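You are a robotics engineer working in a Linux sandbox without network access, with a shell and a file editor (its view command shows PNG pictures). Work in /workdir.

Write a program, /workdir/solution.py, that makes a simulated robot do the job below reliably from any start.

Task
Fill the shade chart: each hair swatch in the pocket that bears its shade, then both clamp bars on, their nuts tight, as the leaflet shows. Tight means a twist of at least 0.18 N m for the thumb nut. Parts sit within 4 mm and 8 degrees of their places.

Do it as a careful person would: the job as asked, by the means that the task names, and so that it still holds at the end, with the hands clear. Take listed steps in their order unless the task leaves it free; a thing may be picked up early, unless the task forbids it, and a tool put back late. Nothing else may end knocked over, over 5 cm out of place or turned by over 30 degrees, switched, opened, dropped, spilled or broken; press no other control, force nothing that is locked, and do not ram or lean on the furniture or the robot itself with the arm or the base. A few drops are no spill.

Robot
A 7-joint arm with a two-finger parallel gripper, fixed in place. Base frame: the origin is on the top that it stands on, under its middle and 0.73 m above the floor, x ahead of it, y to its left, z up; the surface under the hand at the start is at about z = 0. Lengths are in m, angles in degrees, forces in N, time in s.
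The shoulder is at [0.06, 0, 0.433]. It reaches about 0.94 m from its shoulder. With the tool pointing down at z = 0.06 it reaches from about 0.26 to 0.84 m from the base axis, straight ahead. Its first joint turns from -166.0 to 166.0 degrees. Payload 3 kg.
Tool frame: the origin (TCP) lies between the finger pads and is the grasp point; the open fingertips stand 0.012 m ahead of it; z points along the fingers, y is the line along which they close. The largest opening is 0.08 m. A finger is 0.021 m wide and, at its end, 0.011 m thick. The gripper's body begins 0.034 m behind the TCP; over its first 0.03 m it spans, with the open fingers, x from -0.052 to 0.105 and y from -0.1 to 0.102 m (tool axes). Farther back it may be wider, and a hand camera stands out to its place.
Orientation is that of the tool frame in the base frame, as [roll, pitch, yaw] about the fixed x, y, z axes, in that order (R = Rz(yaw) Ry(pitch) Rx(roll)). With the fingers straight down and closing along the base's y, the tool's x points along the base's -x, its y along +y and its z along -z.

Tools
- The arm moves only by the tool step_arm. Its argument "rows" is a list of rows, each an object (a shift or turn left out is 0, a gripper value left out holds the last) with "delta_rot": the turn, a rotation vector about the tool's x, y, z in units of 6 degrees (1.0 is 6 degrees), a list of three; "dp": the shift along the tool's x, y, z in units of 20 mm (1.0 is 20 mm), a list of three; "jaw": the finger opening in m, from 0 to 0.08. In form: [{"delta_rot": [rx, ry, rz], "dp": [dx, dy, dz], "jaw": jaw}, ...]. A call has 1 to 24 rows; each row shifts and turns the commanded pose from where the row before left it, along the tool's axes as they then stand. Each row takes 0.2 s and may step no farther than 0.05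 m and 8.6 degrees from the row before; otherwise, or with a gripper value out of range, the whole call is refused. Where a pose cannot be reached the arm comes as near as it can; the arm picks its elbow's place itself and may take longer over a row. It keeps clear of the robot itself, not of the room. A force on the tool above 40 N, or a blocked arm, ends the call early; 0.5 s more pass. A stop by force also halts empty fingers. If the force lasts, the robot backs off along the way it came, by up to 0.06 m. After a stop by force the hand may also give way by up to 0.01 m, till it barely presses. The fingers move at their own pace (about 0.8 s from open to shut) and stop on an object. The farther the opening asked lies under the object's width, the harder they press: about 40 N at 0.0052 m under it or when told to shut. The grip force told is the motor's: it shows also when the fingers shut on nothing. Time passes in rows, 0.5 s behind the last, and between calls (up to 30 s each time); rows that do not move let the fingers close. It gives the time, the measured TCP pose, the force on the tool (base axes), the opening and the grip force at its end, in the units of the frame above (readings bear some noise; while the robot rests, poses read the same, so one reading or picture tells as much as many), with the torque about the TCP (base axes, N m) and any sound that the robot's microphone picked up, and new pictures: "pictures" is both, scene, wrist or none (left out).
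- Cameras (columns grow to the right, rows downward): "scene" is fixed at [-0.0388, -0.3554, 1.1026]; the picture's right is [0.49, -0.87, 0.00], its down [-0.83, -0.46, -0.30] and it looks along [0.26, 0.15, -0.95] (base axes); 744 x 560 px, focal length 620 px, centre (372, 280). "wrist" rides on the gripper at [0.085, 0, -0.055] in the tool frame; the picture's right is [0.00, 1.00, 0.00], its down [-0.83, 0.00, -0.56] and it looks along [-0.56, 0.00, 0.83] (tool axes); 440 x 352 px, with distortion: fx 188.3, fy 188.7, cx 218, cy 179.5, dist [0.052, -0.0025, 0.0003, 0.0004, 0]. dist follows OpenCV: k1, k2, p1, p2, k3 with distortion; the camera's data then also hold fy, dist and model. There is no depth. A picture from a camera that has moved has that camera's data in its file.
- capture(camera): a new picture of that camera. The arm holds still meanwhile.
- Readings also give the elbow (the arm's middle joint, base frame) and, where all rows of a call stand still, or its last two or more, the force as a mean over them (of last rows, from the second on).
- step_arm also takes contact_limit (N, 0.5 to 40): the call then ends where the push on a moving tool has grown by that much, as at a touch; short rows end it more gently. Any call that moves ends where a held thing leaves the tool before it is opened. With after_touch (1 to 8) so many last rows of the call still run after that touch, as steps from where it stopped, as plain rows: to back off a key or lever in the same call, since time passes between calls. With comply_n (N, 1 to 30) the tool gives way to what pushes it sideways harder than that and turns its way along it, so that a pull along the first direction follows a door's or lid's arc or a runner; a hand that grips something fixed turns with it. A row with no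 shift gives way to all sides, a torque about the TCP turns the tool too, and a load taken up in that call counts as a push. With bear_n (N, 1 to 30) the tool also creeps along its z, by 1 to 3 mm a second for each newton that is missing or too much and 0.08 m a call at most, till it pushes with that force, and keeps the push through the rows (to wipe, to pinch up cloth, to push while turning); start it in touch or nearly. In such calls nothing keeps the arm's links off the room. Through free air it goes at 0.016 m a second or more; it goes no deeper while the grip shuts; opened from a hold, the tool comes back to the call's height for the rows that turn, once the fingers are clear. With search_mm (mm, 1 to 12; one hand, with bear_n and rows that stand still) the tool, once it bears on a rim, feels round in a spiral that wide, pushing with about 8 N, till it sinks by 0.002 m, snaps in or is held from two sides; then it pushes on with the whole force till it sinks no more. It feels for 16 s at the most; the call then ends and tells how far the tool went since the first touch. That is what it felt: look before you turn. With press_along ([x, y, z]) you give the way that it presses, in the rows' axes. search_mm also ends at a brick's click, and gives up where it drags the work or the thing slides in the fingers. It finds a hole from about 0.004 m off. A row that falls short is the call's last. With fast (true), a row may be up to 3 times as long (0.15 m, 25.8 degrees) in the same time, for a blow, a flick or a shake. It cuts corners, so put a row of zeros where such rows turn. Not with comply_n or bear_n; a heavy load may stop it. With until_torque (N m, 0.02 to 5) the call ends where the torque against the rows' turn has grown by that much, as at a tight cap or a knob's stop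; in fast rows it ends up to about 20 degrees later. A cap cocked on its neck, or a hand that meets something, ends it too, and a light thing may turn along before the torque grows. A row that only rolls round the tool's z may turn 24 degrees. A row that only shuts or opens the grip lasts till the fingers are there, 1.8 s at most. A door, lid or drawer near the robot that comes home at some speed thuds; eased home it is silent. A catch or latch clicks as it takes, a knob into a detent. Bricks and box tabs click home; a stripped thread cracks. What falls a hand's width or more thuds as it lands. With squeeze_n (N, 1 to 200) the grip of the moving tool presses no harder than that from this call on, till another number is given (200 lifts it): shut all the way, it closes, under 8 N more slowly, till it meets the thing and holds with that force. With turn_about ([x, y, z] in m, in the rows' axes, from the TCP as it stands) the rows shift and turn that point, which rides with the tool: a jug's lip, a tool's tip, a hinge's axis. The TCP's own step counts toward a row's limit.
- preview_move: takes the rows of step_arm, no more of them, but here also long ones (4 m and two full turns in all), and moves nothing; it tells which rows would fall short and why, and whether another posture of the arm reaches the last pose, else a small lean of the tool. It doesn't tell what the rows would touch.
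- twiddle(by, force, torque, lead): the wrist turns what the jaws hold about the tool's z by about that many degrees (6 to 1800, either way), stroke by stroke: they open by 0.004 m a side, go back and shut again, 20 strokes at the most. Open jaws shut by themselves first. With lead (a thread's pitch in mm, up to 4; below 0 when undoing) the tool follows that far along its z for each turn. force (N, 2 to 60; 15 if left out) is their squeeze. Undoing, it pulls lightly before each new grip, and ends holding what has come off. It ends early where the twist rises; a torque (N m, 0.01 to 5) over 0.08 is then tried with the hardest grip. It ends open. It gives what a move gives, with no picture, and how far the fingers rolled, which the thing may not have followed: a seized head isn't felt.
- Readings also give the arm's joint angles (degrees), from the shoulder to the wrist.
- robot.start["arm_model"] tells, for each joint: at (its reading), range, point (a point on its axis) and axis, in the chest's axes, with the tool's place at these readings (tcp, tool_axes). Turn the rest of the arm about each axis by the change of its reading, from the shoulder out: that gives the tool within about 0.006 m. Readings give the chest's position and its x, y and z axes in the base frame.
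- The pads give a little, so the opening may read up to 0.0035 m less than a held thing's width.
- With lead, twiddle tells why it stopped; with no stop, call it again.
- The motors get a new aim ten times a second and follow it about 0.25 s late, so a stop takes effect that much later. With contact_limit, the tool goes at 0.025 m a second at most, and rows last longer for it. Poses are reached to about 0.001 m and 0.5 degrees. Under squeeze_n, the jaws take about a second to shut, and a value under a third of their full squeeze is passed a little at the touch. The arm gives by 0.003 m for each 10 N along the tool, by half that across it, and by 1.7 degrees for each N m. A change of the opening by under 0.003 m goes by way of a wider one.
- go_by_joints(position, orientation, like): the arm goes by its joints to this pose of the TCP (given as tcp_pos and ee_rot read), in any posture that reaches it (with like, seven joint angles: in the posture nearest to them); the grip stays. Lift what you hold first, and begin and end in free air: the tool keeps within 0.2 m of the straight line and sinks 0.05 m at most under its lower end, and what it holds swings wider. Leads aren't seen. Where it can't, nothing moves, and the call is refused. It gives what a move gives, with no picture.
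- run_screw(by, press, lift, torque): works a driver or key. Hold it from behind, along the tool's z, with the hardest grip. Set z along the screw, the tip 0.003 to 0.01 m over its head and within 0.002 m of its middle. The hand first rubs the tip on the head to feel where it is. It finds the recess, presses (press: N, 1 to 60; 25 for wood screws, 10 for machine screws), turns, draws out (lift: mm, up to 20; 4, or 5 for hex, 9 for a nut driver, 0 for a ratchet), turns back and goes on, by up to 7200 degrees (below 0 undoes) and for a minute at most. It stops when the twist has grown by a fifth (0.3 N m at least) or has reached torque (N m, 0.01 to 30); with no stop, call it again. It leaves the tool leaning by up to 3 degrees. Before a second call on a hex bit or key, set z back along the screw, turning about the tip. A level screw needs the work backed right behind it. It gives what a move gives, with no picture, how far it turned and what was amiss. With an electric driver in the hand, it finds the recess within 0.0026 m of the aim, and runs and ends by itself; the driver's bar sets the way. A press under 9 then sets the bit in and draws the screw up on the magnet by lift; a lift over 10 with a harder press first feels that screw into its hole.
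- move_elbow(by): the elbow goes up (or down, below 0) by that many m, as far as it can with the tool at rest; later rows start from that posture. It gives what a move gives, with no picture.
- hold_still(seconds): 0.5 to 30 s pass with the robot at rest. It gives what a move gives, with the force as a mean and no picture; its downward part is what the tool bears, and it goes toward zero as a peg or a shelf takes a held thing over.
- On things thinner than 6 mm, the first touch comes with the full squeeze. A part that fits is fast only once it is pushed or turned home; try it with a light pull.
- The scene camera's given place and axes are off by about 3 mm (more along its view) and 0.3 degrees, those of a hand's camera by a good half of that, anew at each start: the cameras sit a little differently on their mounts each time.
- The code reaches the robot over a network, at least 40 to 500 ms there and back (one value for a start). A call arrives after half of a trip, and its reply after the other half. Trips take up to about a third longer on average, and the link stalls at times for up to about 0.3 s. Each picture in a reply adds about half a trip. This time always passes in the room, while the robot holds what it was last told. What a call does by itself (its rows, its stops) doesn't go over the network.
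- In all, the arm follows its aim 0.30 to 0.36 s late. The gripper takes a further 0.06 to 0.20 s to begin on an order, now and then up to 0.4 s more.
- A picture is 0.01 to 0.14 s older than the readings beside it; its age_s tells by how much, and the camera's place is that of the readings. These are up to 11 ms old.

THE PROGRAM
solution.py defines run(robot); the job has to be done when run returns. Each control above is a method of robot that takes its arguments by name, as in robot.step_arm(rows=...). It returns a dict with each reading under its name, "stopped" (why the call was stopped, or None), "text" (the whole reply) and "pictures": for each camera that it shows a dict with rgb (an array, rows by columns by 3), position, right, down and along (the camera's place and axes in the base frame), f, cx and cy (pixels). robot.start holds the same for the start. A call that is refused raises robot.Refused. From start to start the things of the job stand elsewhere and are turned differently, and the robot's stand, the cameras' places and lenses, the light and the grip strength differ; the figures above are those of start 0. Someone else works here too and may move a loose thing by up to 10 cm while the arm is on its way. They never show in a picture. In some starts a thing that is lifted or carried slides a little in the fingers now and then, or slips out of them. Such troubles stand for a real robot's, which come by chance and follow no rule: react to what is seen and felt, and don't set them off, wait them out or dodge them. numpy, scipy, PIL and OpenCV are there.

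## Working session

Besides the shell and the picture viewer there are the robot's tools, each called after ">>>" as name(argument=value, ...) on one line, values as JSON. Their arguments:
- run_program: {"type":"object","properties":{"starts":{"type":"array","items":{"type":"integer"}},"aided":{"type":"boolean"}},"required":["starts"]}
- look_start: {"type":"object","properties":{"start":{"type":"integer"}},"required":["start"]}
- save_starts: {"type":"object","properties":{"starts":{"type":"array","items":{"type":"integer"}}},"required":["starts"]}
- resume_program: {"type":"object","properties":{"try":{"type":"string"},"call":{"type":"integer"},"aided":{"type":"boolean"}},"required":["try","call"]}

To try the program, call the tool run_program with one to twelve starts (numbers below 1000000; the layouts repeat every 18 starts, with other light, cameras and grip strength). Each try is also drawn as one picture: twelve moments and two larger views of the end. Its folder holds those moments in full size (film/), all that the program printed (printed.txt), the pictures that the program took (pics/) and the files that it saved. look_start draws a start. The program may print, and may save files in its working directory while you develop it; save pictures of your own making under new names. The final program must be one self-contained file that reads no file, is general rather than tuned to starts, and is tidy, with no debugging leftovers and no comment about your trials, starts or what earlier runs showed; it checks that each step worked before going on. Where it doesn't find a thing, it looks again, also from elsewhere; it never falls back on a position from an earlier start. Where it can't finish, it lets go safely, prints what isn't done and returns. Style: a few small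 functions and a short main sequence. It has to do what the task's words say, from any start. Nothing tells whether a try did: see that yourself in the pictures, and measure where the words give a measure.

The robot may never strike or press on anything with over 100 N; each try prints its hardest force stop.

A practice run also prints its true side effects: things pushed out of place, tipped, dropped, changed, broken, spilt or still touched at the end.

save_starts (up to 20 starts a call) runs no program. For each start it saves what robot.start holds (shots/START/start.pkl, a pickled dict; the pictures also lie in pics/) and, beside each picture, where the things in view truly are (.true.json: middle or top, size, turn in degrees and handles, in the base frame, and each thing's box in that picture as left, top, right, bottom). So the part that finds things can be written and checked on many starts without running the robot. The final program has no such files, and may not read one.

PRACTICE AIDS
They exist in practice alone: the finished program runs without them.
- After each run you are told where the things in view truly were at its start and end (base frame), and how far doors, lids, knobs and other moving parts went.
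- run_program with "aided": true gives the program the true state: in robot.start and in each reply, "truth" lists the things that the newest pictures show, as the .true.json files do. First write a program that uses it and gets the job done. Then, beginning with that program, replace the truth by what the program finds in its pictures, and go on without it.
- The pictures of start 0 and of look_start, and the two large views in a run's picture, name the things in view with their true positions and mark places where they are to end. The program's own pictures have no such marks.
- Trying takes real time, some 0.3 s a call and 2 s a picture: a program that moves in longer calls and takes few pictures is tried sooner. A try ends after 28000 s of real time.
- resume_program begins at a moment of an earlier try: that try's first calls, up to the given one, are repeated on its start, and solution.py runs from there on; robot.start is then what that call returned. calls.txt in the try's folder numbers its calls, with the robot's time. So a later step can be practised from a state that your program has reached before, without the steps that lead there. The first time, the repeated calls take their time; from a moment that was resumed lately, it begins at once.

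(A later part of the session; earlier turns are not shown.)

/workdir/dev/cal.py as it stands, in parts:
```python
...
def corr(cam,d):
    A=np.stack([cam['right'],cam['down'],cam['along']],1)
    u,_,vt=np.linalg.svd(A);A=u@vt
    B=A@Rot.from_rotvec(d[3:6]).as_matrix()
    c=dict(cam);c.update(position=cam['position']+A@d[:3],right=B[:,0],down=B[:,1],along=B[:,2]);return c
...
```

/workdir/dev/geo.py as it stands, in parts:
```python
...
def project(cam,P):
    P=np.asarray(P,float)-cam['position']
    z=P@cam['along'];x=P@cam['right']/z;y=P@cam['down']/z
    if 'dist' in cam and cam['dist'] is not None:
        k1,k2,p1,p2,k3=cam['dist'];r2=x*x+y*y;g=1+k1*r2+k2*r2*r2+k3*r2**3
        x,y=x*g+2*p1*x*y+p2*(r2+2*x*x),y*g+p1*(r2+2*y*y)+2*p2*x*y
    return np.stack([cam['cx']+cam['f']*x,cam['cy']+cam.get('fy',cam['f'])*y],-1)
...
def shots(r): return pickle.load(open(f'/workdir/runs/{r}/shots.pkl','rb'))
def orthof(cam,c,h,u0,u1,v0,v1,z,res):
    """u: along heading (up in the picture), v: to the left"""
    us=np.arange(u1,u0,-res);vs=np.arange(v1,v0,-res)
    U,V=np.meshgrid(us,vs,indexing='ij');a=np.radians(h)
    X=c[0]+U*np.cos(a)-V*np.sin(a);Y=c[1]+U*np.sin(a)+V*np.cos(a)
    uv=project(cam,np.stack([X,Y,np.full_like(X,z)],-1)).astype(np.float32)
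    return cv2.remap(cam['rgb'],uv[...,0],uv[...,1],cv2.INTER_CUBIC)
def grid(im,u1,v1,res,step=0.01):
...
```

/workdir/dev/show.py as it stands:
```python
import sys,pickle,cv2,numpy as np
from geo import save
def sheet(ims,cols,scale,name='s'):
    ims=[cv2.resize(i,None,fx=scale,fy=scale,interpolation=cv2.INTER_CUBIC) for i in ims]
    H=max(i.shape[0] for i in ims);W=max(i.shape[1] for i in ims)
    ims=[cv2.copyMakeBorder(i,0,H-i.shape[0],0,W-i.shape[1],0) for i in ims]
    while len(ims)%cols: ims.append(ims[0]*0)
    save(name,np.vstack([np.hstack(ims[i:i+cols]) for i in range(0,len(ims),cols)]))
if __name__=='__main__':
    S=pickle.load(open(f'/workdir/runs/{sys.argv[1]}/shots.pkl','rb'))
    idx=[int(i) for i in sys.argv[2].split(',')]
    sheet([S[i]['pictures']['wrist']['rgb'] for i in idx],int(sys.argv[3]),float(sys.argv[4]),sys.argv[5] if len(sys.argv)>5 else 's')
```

View /workdir/dev/s1.png

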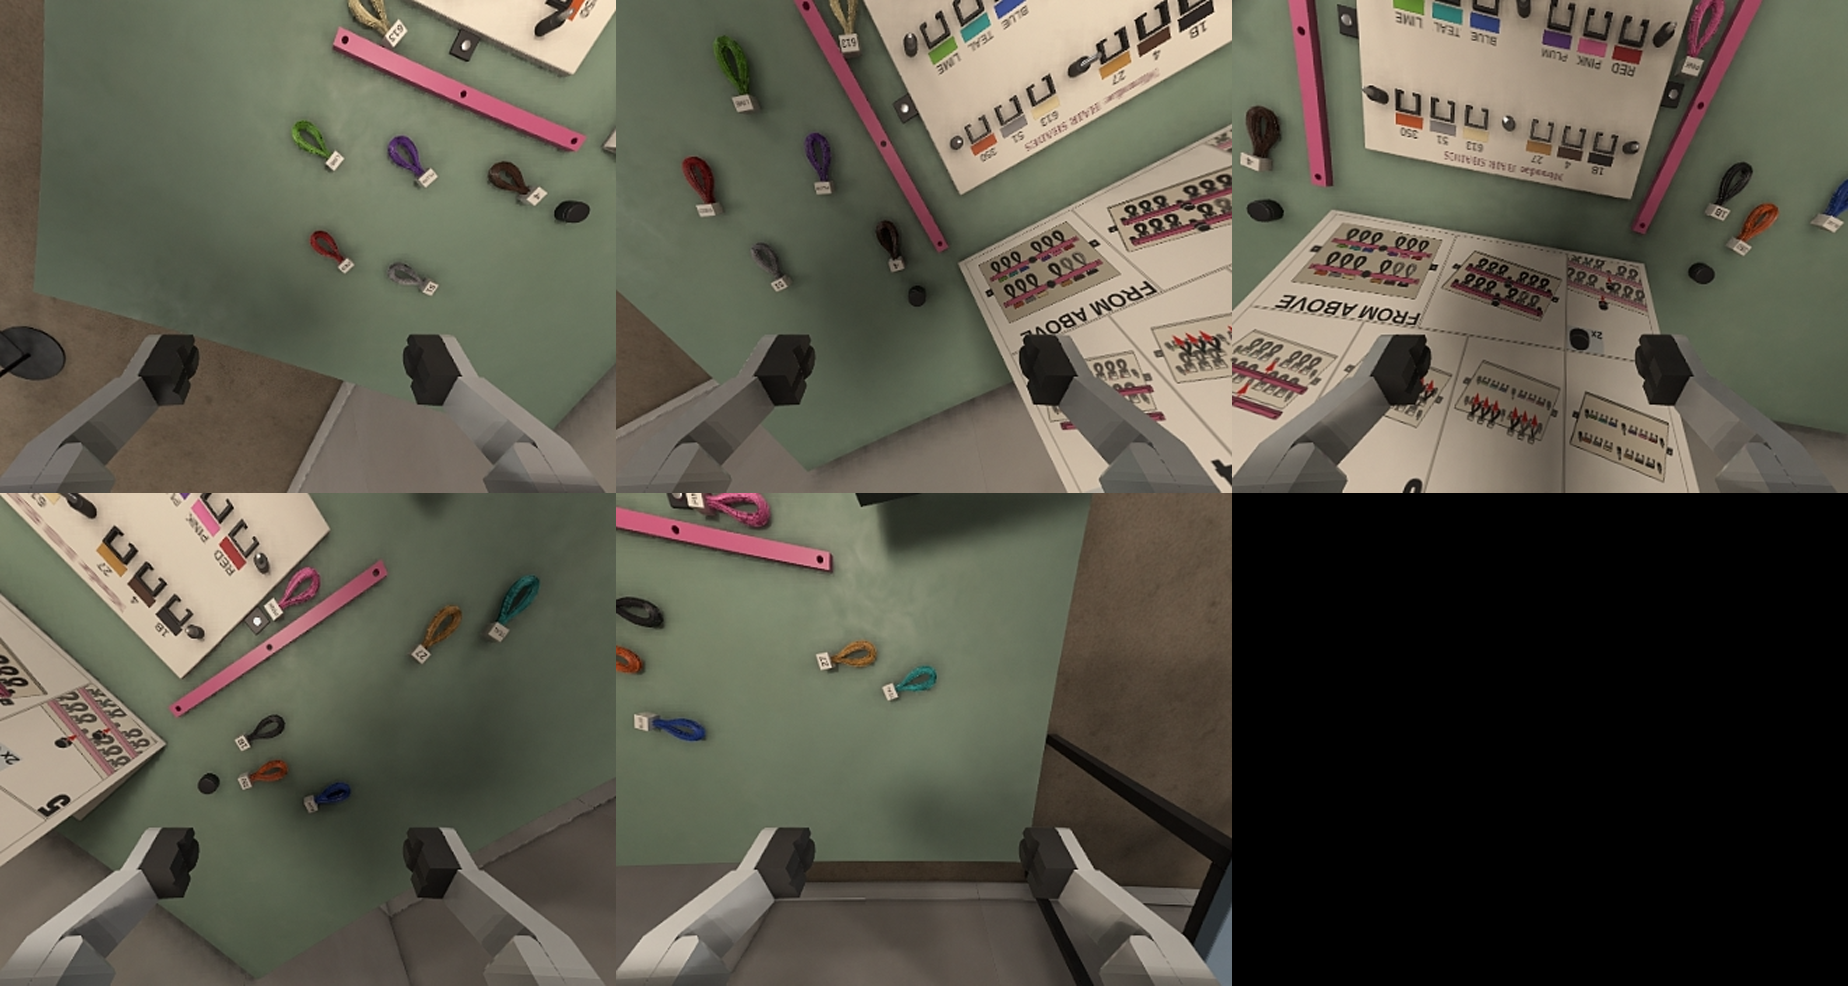

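View /workdir/dev/s2.png

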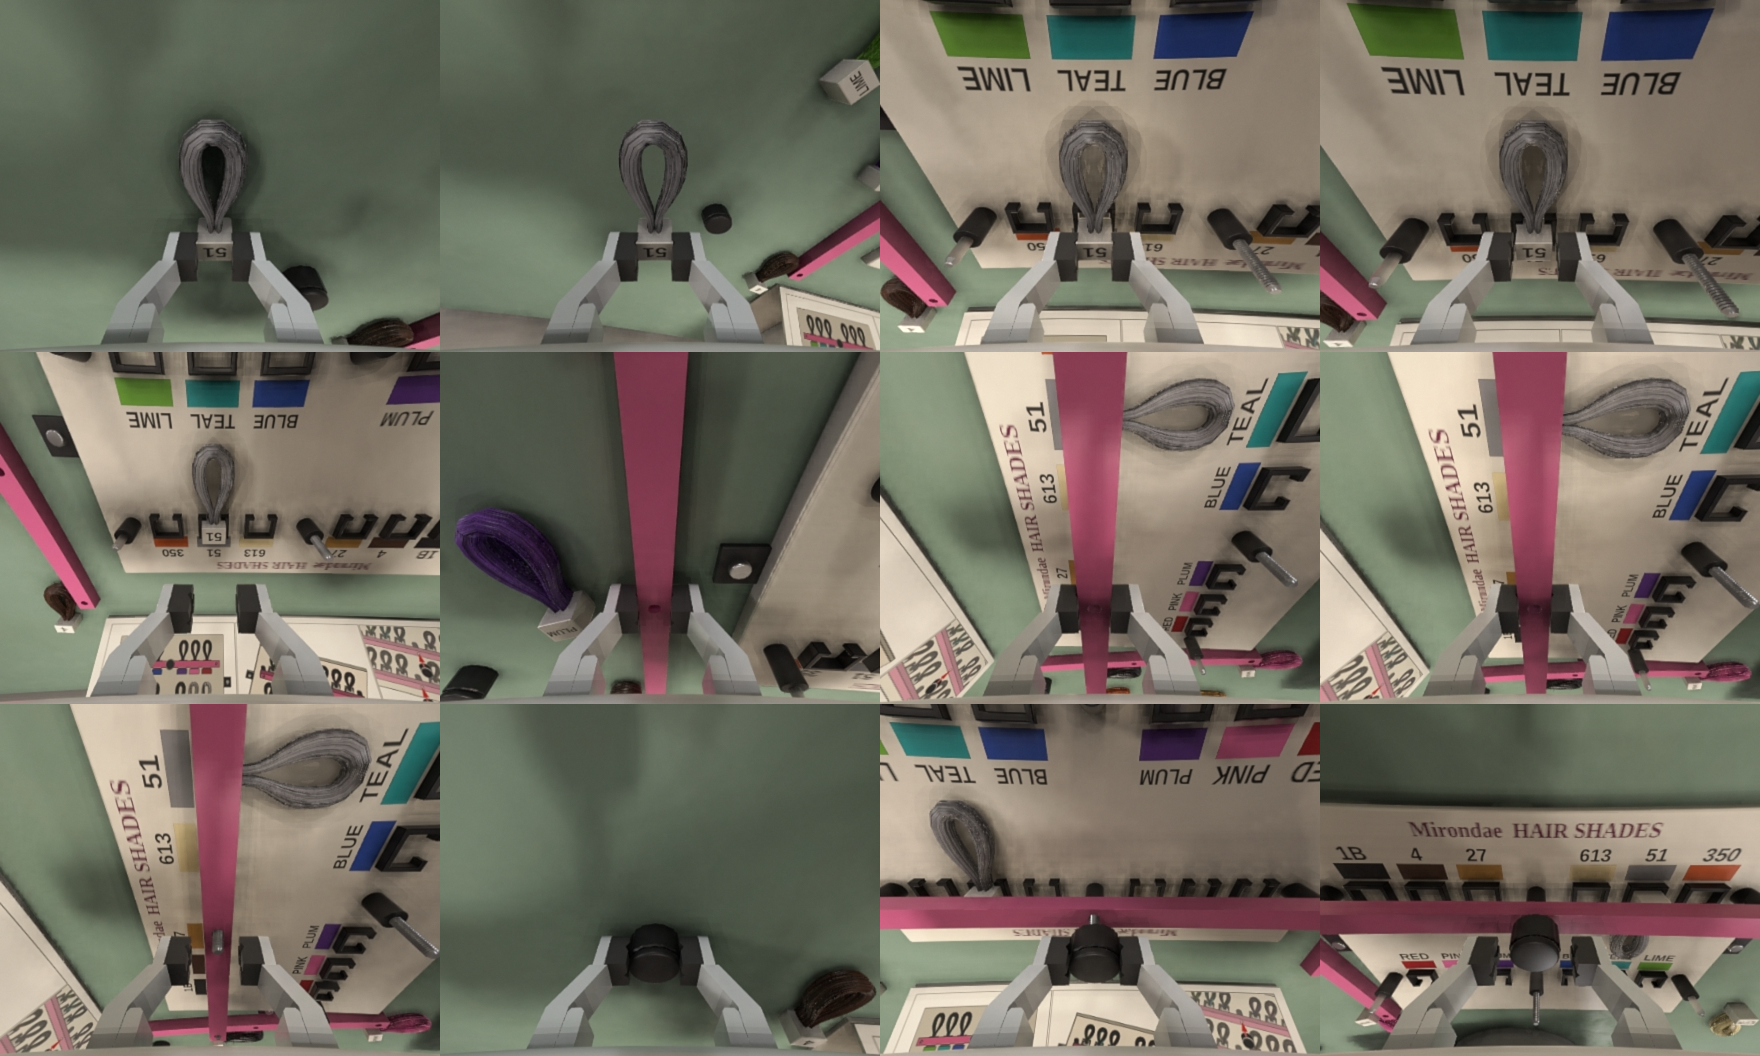

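```bash
cd /workdir/dev; cat >> geo.py <<'E'
def survey(i): return shots(f'007_start{i}' if i<9 else f'008_start{i}')
def truth(i):
    T={}
    for s in survey(i):
        for t in s['truth']:
            k=t['name']
            if k in('clamp bar','thumb nut'): k=k+str(np.round(t['centre'][:2],2))
            T[k]=t
    return T
E
python - <<'E'
from geo import *
from show import sheet
sheet([survey(i)[3 if survey(i)[0]['tcp_pos'][1]<0 else 1]['pictures']['wrist']['rgb'][:260] for i in range(18)],4,1.1,'s1')
print([len(truth(i)) for i in range(18)])
for i in range(18):
    c=survey(i)[0]['pictures']['wrist'];print(i,c['f'],c['fy'],c['cx'],c['cy'],c['dist'],c['rgb'].shape)
E
```

```text
[17, 17, 17, 17, 17, 17, 17, 17, 17, 17, 17, 17, 16, 16, 16, 17, 16, 17]
0 188.3 188.7 218.0 179.5 [ 0.052  -0.0025  0.0003  0.0004  0.    ] (352, 440, 3)
1 188.3 188.7 218.0 179.5 [ 0.052  -0.0025  0.0003  0.0004  0.    ] (352, 440, 3)
2 188.3 188.7 218.0 179.5 [ 0.052  -0.0025  0.0003  0.0004  0.    ] (352, 440, 3)
3 188.3 188.7 218.0 179.5 [ 0.052  -0.0025  0.0003  0.0004  0.    ] (352, 440, 3)
4 188.3 188.7 218.0 179.5 [ 0.052  -0.0025  0.0003  0.0004  0.    ] (352, 440, 3)
5 188.3 188.7 218.0 179.5 [ 0.052  -0.0025  0.0003  0.0004  0.    ] (352, 440, 3)
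6 188.3 188.7 218.0 179.5 [ 0.052  -0.0025  0.0003  0.0004  0.    ] (352, 440, 3)
7 188.3 188.7 218.0 179.5 [ 0.052  -0.0025  0.0003  0.0004  0.    ] (352, 440, 3)
8 188.3 188.7 218.0 179.5 [ 0.052  -0.0025  0.0003  0.0004  0.    ] (352, 440, 3)
9 188.3 188.7 218.0 179.5 [ 0.052  -0.0025  0.0003  0.0004  0.    ] (352, 440, 3)
10 188.3 188.7 218.0 179.5 [ 0.052  -0.0025  0.0003  0.0004  0.    ] (352, 440, 3)
11 188.3 188.7 218.0 179.5 [ 0.052  -0.0025  0.0003  0.0004  0.    ] (352, 440, 3)
12 188.3 188.7 218.0 179.5 [ 0.052  -0.0025  0.0003  0.0004  0.    ] (352, 440, 3)
13 188.3 188.7 218.0 179.5 [ 0.052  -0.0025  0.0003  0.0004  0.    ] (352, 440, 3)
14 188.3 188.7 218.0 179.5 [ 0.052  -0.0025  0.0003  0.0004  0.    ] (352, 440, 3)
15 188.3 188.7 218.0 179.5 [ 0.052  -0.0025  0.0003  0.0004  0.    ] (352, 440, 3)
16 188.3 188.7 218.0 179.5 [ 0.052  -0.0025  0.0003  0.0004  0.    ] (352, 440, 3)
17 188.3 188.7 218.0 179.5 [ 0.052  -0.0025  0.0003  0.0004  0.    ] (352, 440, 3)
```

View /workdir/dev/s1.png

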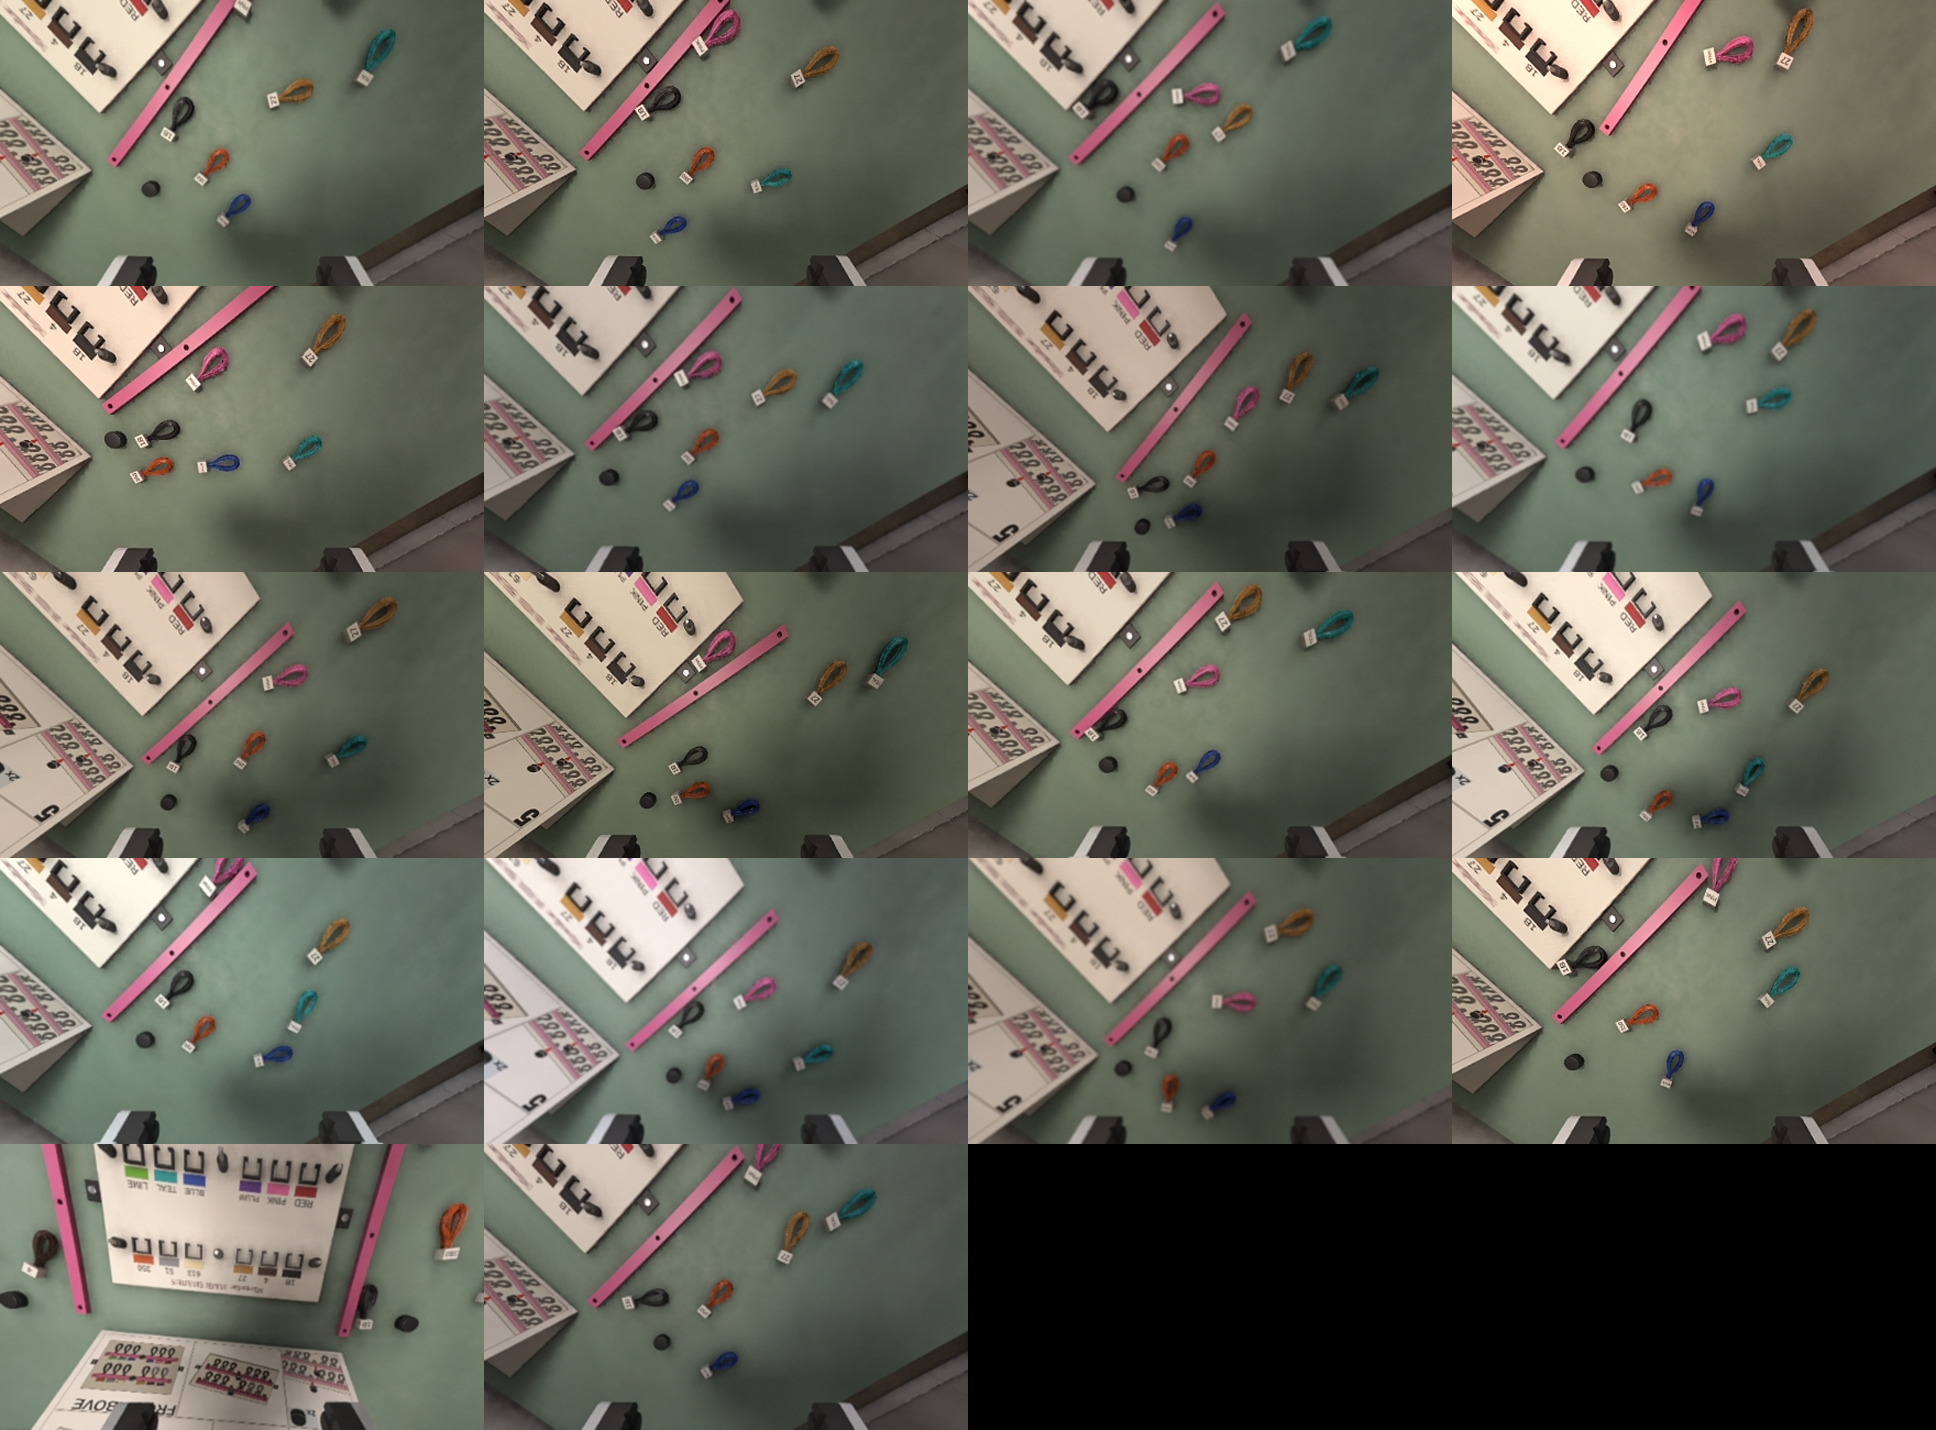

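```bash
cd /workdir/dev; python - <<'E'
from geo import *
from cal import corr
from show import sheet
S=shots('005_start0')
d=np.r_[np.array([1.66,-0.06,0.67])*1e-3,np.radians([-0.142,0.110,-0.032])]
for i,s in enumerate(S): print(i,s['tcp_pos'],s['ee_rot'],s['finger_gap'])
T=truth(0);t=T['grey hair swatch'];print(t)
c=corr(S[0]['pictures']['wrist'],d)
h=t['yaw']+90;tag=np.array(t['centre'][:2])+.028*np.array([np.cos(np.radians(h)),np.sin(np.radians(h))])
ims=[grid(orthof(c,tag,h,-.075,.02,-.03,.03,z,.000125),.02,.03,.000125) for z in (.018,.012,.006)]
ims.append(cv2.resize(S[1]['pictures']['wrist']['rgb'][100:352,130:310],None,fx=3,fy=3,interpolation=cv2.INTER_CUBIC))
sheet(ims,4,1,'s1')
E
```

```text
0 [0.3122, -0.5333, 0.0215] [179.7, -0.3, -169.2] 0.0321
1 [0.3131, -0.5334, 0.022] [-180.0, 0.2, -169.2] 0.017
2 [0.3104, -0.5338, 0.0885] [-180.0, 0.2, -169.2] 0.017
3 [0.3459, -0.1786, 0.091] [179.8, -0.1, 169.6] 0.0165
4 [0.3466, -0.1766, 0.0407] [-179.5, -0.1, 169.6] 0.0165
5 [0.3468, -0.177, 0.0321] [-179.5, -0.1, 169.6] 0.0165
6 [0.3467, -0.1767, 0.0319] [179.7, -0.1, 170.1] 0.0231
7 [0.3469, -0.1758, 0.0901] [179.7, 0.0, 170.0] 0.0231
8 [0.2787, -0.3095, 0.088] [179.8, 0.2, 170.4] 0.0296
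9 [0.2798, -0.3091, 0.0143] [179.6, -0.1, 169.8] 0.0298
10 [0.2795, -0.3084, 0.0143] [-179.7, 0.1, 169.8] 0.0153
11 [0.2793, -0.3081, 0.0894] [179.9, 0.2, 169.9] 0.0153
12 [0.3585, -0.1016, 0.0911] [-179.8, 0.1, -100.5] 0.0153
13 [0.3611, -0.1017, 0.0702] [-179.6, 0.2, -100.5] 0.0153
14 [0.3608, -0.1026, 0.0583] [-179.6, 0.2, -100.5] 0.0153
15 [0.3617, -0.1021, 0.0585] [-180.0, -0.2, -100.5] 0.0252
16 [0.3615, -0.1007, 0.1188] [-180.0, -0.1, -100.5] 0.0252
17 [0.3529, -0.4627, 0.1015] [-180.0, 0.1, 170.2] 0.0405
18 [0.3529, -0.4641, 0.0164] [-180.0, 0.2, 169.8] 0.0405
19 [0.3514, -0.4636, 0.0158] [180.0, 0.2, 169.8] 0.0248
20 [0.3507, -0.4634, 0.0901] [180.0, 0.1, 169.8] 0.0248
21 [0.3599, -0.102, 0.0714] [179.9, 0.1, 169.7] 0.0248
22 [0.3604, -0.1015, 0.0682] [179.9, 0.1, 169.7] 0.0248
23 [0.3597, -0.1027, 0.0662] [-179.6, 0.2, -10.3] 0.0389
24 [0.3603, -0.1028, 0.0638] [-179.8, -0.5, -11.1] 0.0396
25 [0.3597, -0.1025, 0.0618] [179.5, -0.4, -11.0] 0.0385
{'name': 'grey hair swatch', 'centre': [0.285, -0.54, 0.009], 'size': [0.028, 0.07, 0.018], 'yaw': -79.0, 'tilt': 0, 'foot_top_z': [0.0, 0.018]}
```

View /workdir/dev/s1.png

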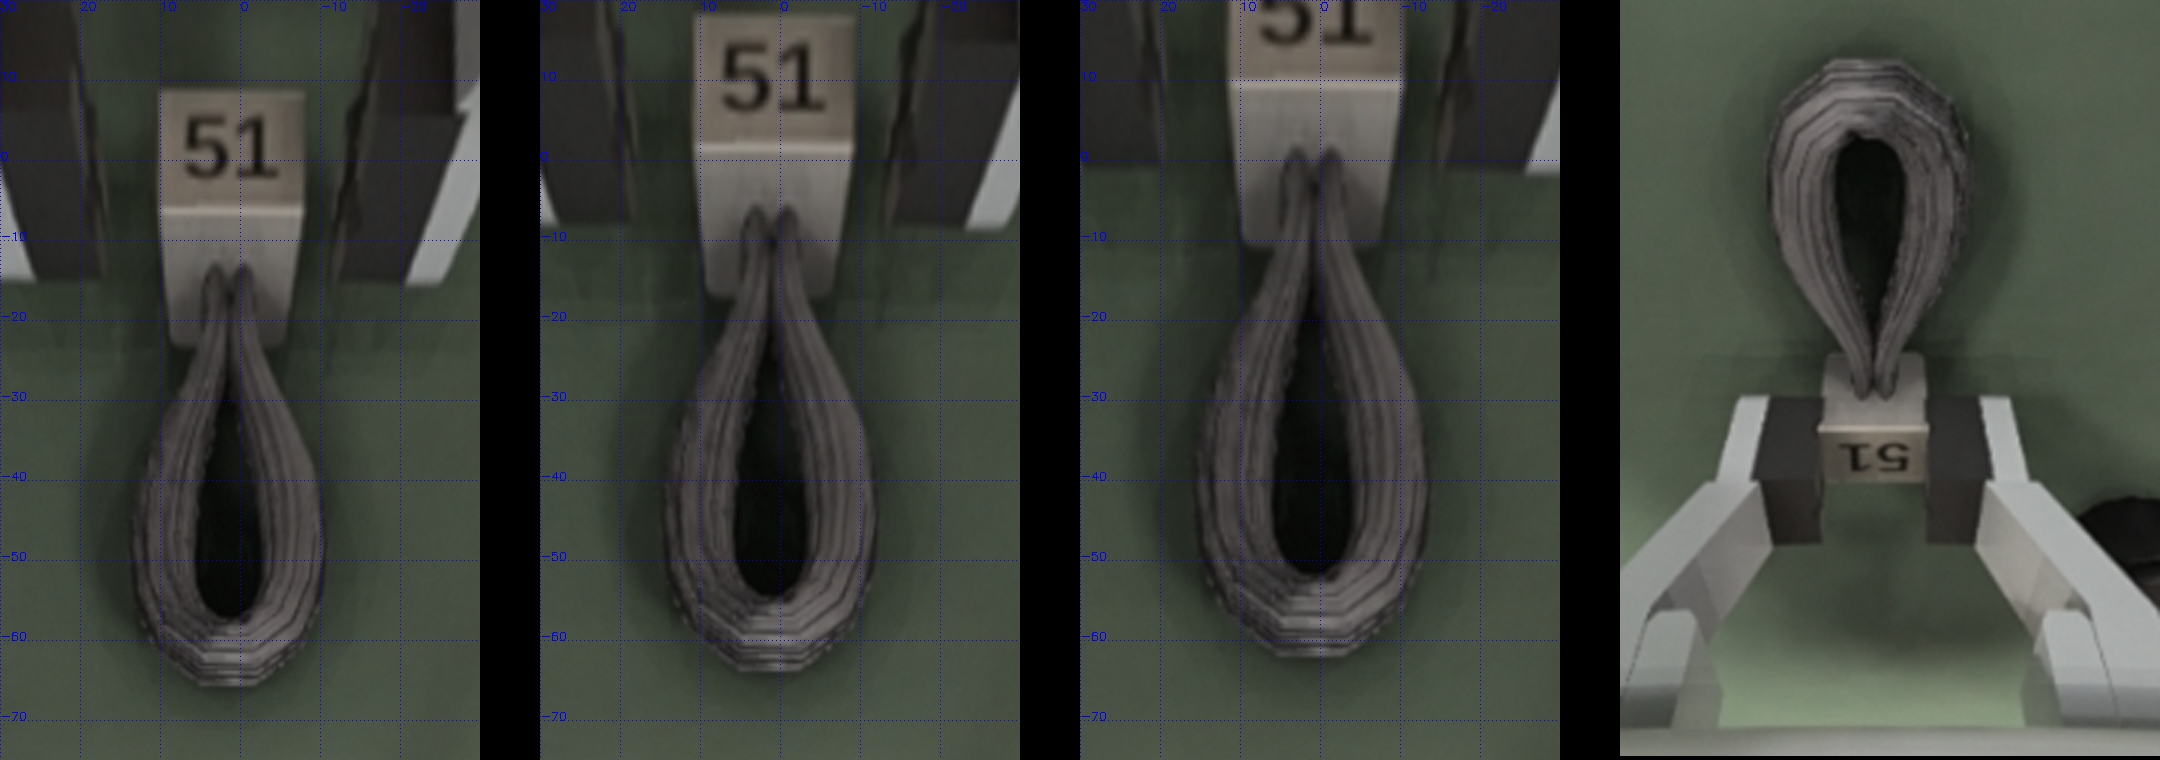

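```bash
cd /workdir/dev; cat > c1.py <<'E'
from geo import *
from show import sheet
def feats(rgb):
    L=np.log(cv2.GaussianBlur(rgb.astype(np.float32),(0,0),.6)+4)
    return L.mean(2),L[...,1]-L[...,0],L[...,1]-L[...,2]
out=[]
for i in (0,6,9,13):
    c=survey(i)[3 if survey(i)[0]['tcp_pos'][1]>0 else 1]['pictures']['wrist']
    l,a,b=feats(c['rgb'])
    out+=[c['rgb'][:260],np.dstack([np.clip((a+.3)*400,0,255)]*3).astype(np.uint8)[:260],np.dstack([np.clip((b+.1)*400,0,255)]*3).astype(np.uint8)[:260],np.dstack([np.clip((a+b+.3)*300,0,255)]*3).astype(np.uint8)[:260]]
for i in (0,):
    c=shots('005_start0')[2]['pictures']['wrist']
    l,a,b=feats(c['rgb'])
    out+=[c['rgb'][:300],np.dstack([np.clip((a+.3)*400,0,255)]*3).astype(np.uint8)[:300],np.dstack([np.clip((b+.1)*400,0,255)]*3).astype(np.uint8)[:300],np.dstack([np.clip((a+b+.3)*300,0,255)]*3).astype(np.uint8)[:300]]
sheet(out,4,1,'s1')
E
python c1.py
```

```text
(no output)
```

View /workdir/dev/s1.png

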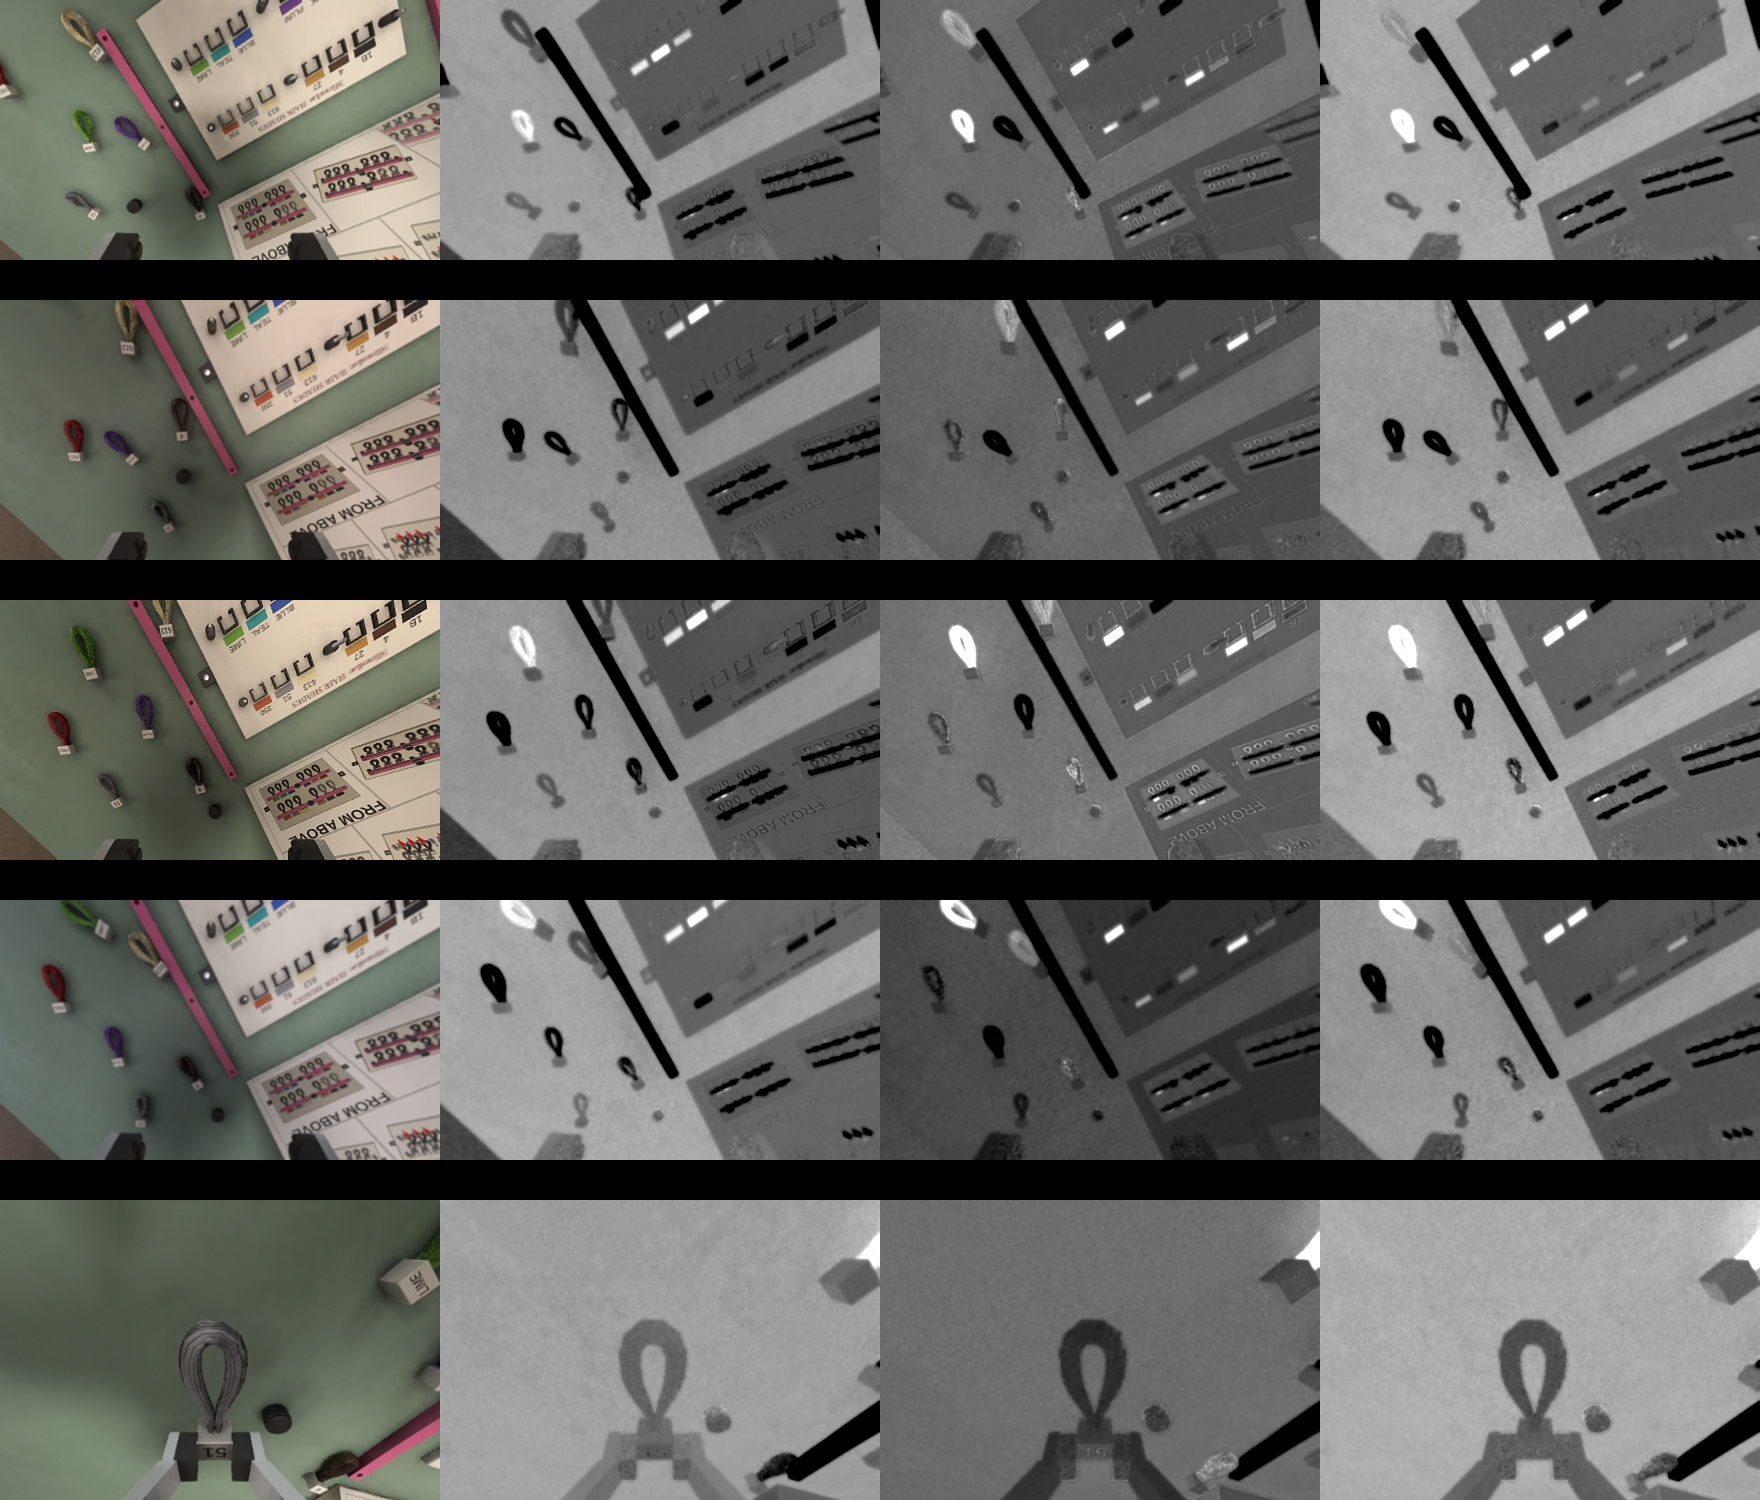

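```bash
cd /workdir/dev; cat > c2.py <<'E'
from geo import *
from scipy.ndimage import map_coordinates
np.set_printoptions(precision=2,suppress=True,linewidth=200)
def feats(rgb):
    L=np.log(cv2.GaussianBlur(rgb.astype(np.float32),(0,0),.6)+4)
    return np.dstack([L.mean(2),L[...,1]-L[...,0],L[...,1]-L[...,2]])
def samp(c,F,P):
    uv=project(c,P)
    if uv.min()<2 or uv[:,0].max()>437 or uv[:,1].max()>230: return None
    return np.stack([map_coordinates(F[...,k],[uv[:,1],uv[:,0]],order=1) for k in range(3)],1)
loop=np.array([(u,s*v,9) for u,v in[(-25,5.5),(-32,7),(-40,8.5),(-48,8.5),(-55,6),(-58,2)] for s in(1,-1)])*1e-3
tag=np.array([(u,v,18) for u in(-4,0,4) for v in(-6,0,6)])*1e-3
def W(t,P):
    h=np.radians(t['yaw']+90);c,s=np.cos(h),np.sin(h)
    P=P+[.028,0,0]
    return np.stack([t['centre'][0]+c*P[:,0]-s*P[:,1],t['centre'][1]+s*P[:,0]+c*P[:,1],P[:,2]],1)
R={}
for i in range(18):
    T=truth(i);row=[]
    for s in survey(i):
        c=s['pictures']['wrist'];F=feats(c['rgb'])
        H,x,y=np.histogram2d(F[:230,:,1].ravel(),F[:230,:,2].ravel(),[np.arange(.02,.5,.01),np.arange(-.1,.5,.01)])
        j=np.unravel_index(cv2.GaussianBlur(H,(0,0),1).argmax(),H.shape);t0=np.array([x[j[0]],y[j[1]]])+.005
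        row.append(t0)
        w=(np.linalg.norm(F[...,1:]-t0,axis=2)<.05).astype(np.float32)
        bg=cv2.GaussianBlur(w*F[...,0],(0,0),10)/(cv2.GaussianBlur(w,(0,0),10)+1e-6)
        G=F-np.dstack([bg,bg*0+t0[0],bg*0+t0[1]])
        for k,t in T.items():
            if 'swatch' in k:
                a=samp(c,G,W(t,loop));b=samp(c,G,W(t,tag))
                if a is not None and b is not None: R.setdefault(k,[]).append(np.r_[np.median(a,0),b.mean(0)])
            if 'nut' in k or 'bar' in k:
                a=samp(c,G,np.array([t['centre']])+[.006,0,.006])
                if 'bar' in k: a=samp(c,G,np.array([t['centre']])+.04*np.array([np.cos(np.radians(t['yaw'])),np.sin(np.radians(t['yaw'])),.15]))
                if a is not None: R.setdefault(k[:9],[]).append(a[0])
    print(i,np.array(row).ravel())
for k,v in R.items():
    v=np.array(v);print(k[:9].ljust(10),len(v),np.median(v,0),np.percentile(v,2,axis=0),np.percentile(v,98,axis=0))
E
python c2.py
```

```text
0 [0.1  0.16 0.1  0.16 0.1  0.17 0.1  0.16 0.1  0.16]
1 [0.07 0.17 0.05 0.17 0.05 0.18 0.05 0.16 0.07 0.17]
2 [0.08 0.14 0.08 0.14 0.08 0.15 0.08 0.14 0.1  0.14]
3 [0.05 0.16 0.03 0.16 0.03 0.09 0.03 0.31 0.03 0.34]
4 [0.04 0.16 0.03 0.16 0.04 0.17 0.03 0.16 0.04 0.16]
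5 [0.1  0.12 0.1  0.12 0.1  0.13 0.1  0.12 0.1  0.12]
6 [0.07 0.15 0.07 0.15 0.07 0.16 0.07 0.15 0.07 0.15]
7 [0.12 0.13 0.11 0.12 0.11 0.13 0.11 0.12 0.11 0.12]
8 [0.08 0.16 0.07 0.16 0.07 0.17 0.07 0.16 0.07 0.16]
9 [0.07 0.19 0.07 0.19 0.07 0.2  0.07 0.19 0.07 0.19]
10 [0.08 0.17 0.07 0.16 0.07 0.17 0.08 0.17 0.08 0.16]
11 [0.1  0.14 0.1  0.15 0.1  0.16 0.1  0.15 0.1  0.15]
12 [0.14 0.11 0.14 0.11 0.14 0.12 0.14 0.11 0.15 0.11]
13 [0.11 0.08 0.11 0.08 0.11 0.09 0.11 0.08 0.11 0.08]
14 [0.08 0.15 0.07 0.15 0.07 0.16 0.07 0.15 0.08 0.15]
15 [0.07 0.16 0.07 0.16 0.07 0.17 0.07 0.16 0.07 0.16]
16 [0.1  0.12 0.1  0.12 0.1  0.12 0.1  0.14 0.1  0.13]
17 [0.1  0.11 0.1  0.11 0.1  0.13 0.1  0.12 0.1  0.12]
gold hair  35 [-0.28 -0.42  0.4   0.43 -0.15 -0.07] [-0.47 -0.46  0.26  0.2  -0.17 -0.09] [ 1.37 -0.32  0.47  2.1  -0.11 -0.05]
blue hair  36 [-0.58  0.18 -0.71  0.46 -0.15 -0.07] [-0.74  0.08 -0.81  0.28 -0.2  -0.09] [ 1.17  0.28 -0.41  2.09 -0.11 -0.03]
teal hair  35 [-0.38  0.76 -0.11  0.46 -0.15 -0.07] [-0.56  0.57 -0.13  0.19 -0.18 -0.09] [-0.17  0.9  -0.09  0.61 -0.05 -0.05]
black hai  36 [-0.89 -0.13 -0.09  0.46 -0.15 -0.07] [-1.13 -0.22 -0.13  0.24 -0.18 -0.08] [ 1.52 -0.07 -0.02  1.91 -0.13 -0.02]
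orange ha  40 [-0.47 -0.8   0.36  0.37 -0.15 -0.06] [-0.67 -0.9   0.12  0.24 -0.2  -0.08] [ 0.67 -0.43  0.53  1.42 -0.12 -0.03]
clamp bar  91 [ 0.26 -0.8  -0.43] [ 0.13 -0.88 -0.48] [ 4.61 -0.58 -0.3 ]
thumb nut  71 [-0.88 -0.16 -0.11] [-1.01 -0.22 -0.17] [ 1.76 -0.09 -0.04]
brown hai  44 [-0.89 -0.37  0.03  0.48 -0.15 -0.07] [-1.19 -0.49 -0.02  0.28 -0.2  -0.2 ] [ 3.12 -0.21  0.09  4.83 -0.1  -0.05]
cream hai  29 [ 0.11 -0.2   0.13  0.47 -0.15 -0.07] [-0.04 -0.23  0.05  0.32 -0.19 -0.16] [ 2.3  -0.19  0.15  2.66 -0.11 -0.06]
grey hair  22 [-0.25 -0.13 -0.13  0.4  -0.15 -0.07] [-0.47 -0.18 -0.28  0.23 -0.18 -0.23] [ 4.52 -0.09 -0.09  5.22 -0.1  -0.04]
purple ha  34 [-0.45 -0.46 -0.73  0.46 -0.14 -0.07] [-0.75 -0.59 -0.92  0.32 -0.17 -0.22] [ 3.51 -0.33 -0.53  1.03 -0.12 -0.06]
green hai  34 [-0.49  0.23  0.69  0.42 -0.14 -0.07] [-0.71  0.18  0.51  0.28 -0.18 -0.22] [-0.22  0.27  0.83  0.8  -0.13 -0.06]
red hair   30 [-0.79 -1.03 -0.1   0.41 -0.15 -0.07] [-1.11 -1.2  -0.2   0.3  -0.17 -0.15] [ 1.17 -0.71 -0.05  0.52 -0.13 -0.05]
pink hair  28 [-0.04 -0.77 -0.46  0.47 -0.15 -0.08] [-0.26 -0.9  -0.53  0.29 -0.19 -0.1 ] [ 2.29 -0.56 -0.31  2.87 -0.11 -0.06]
```

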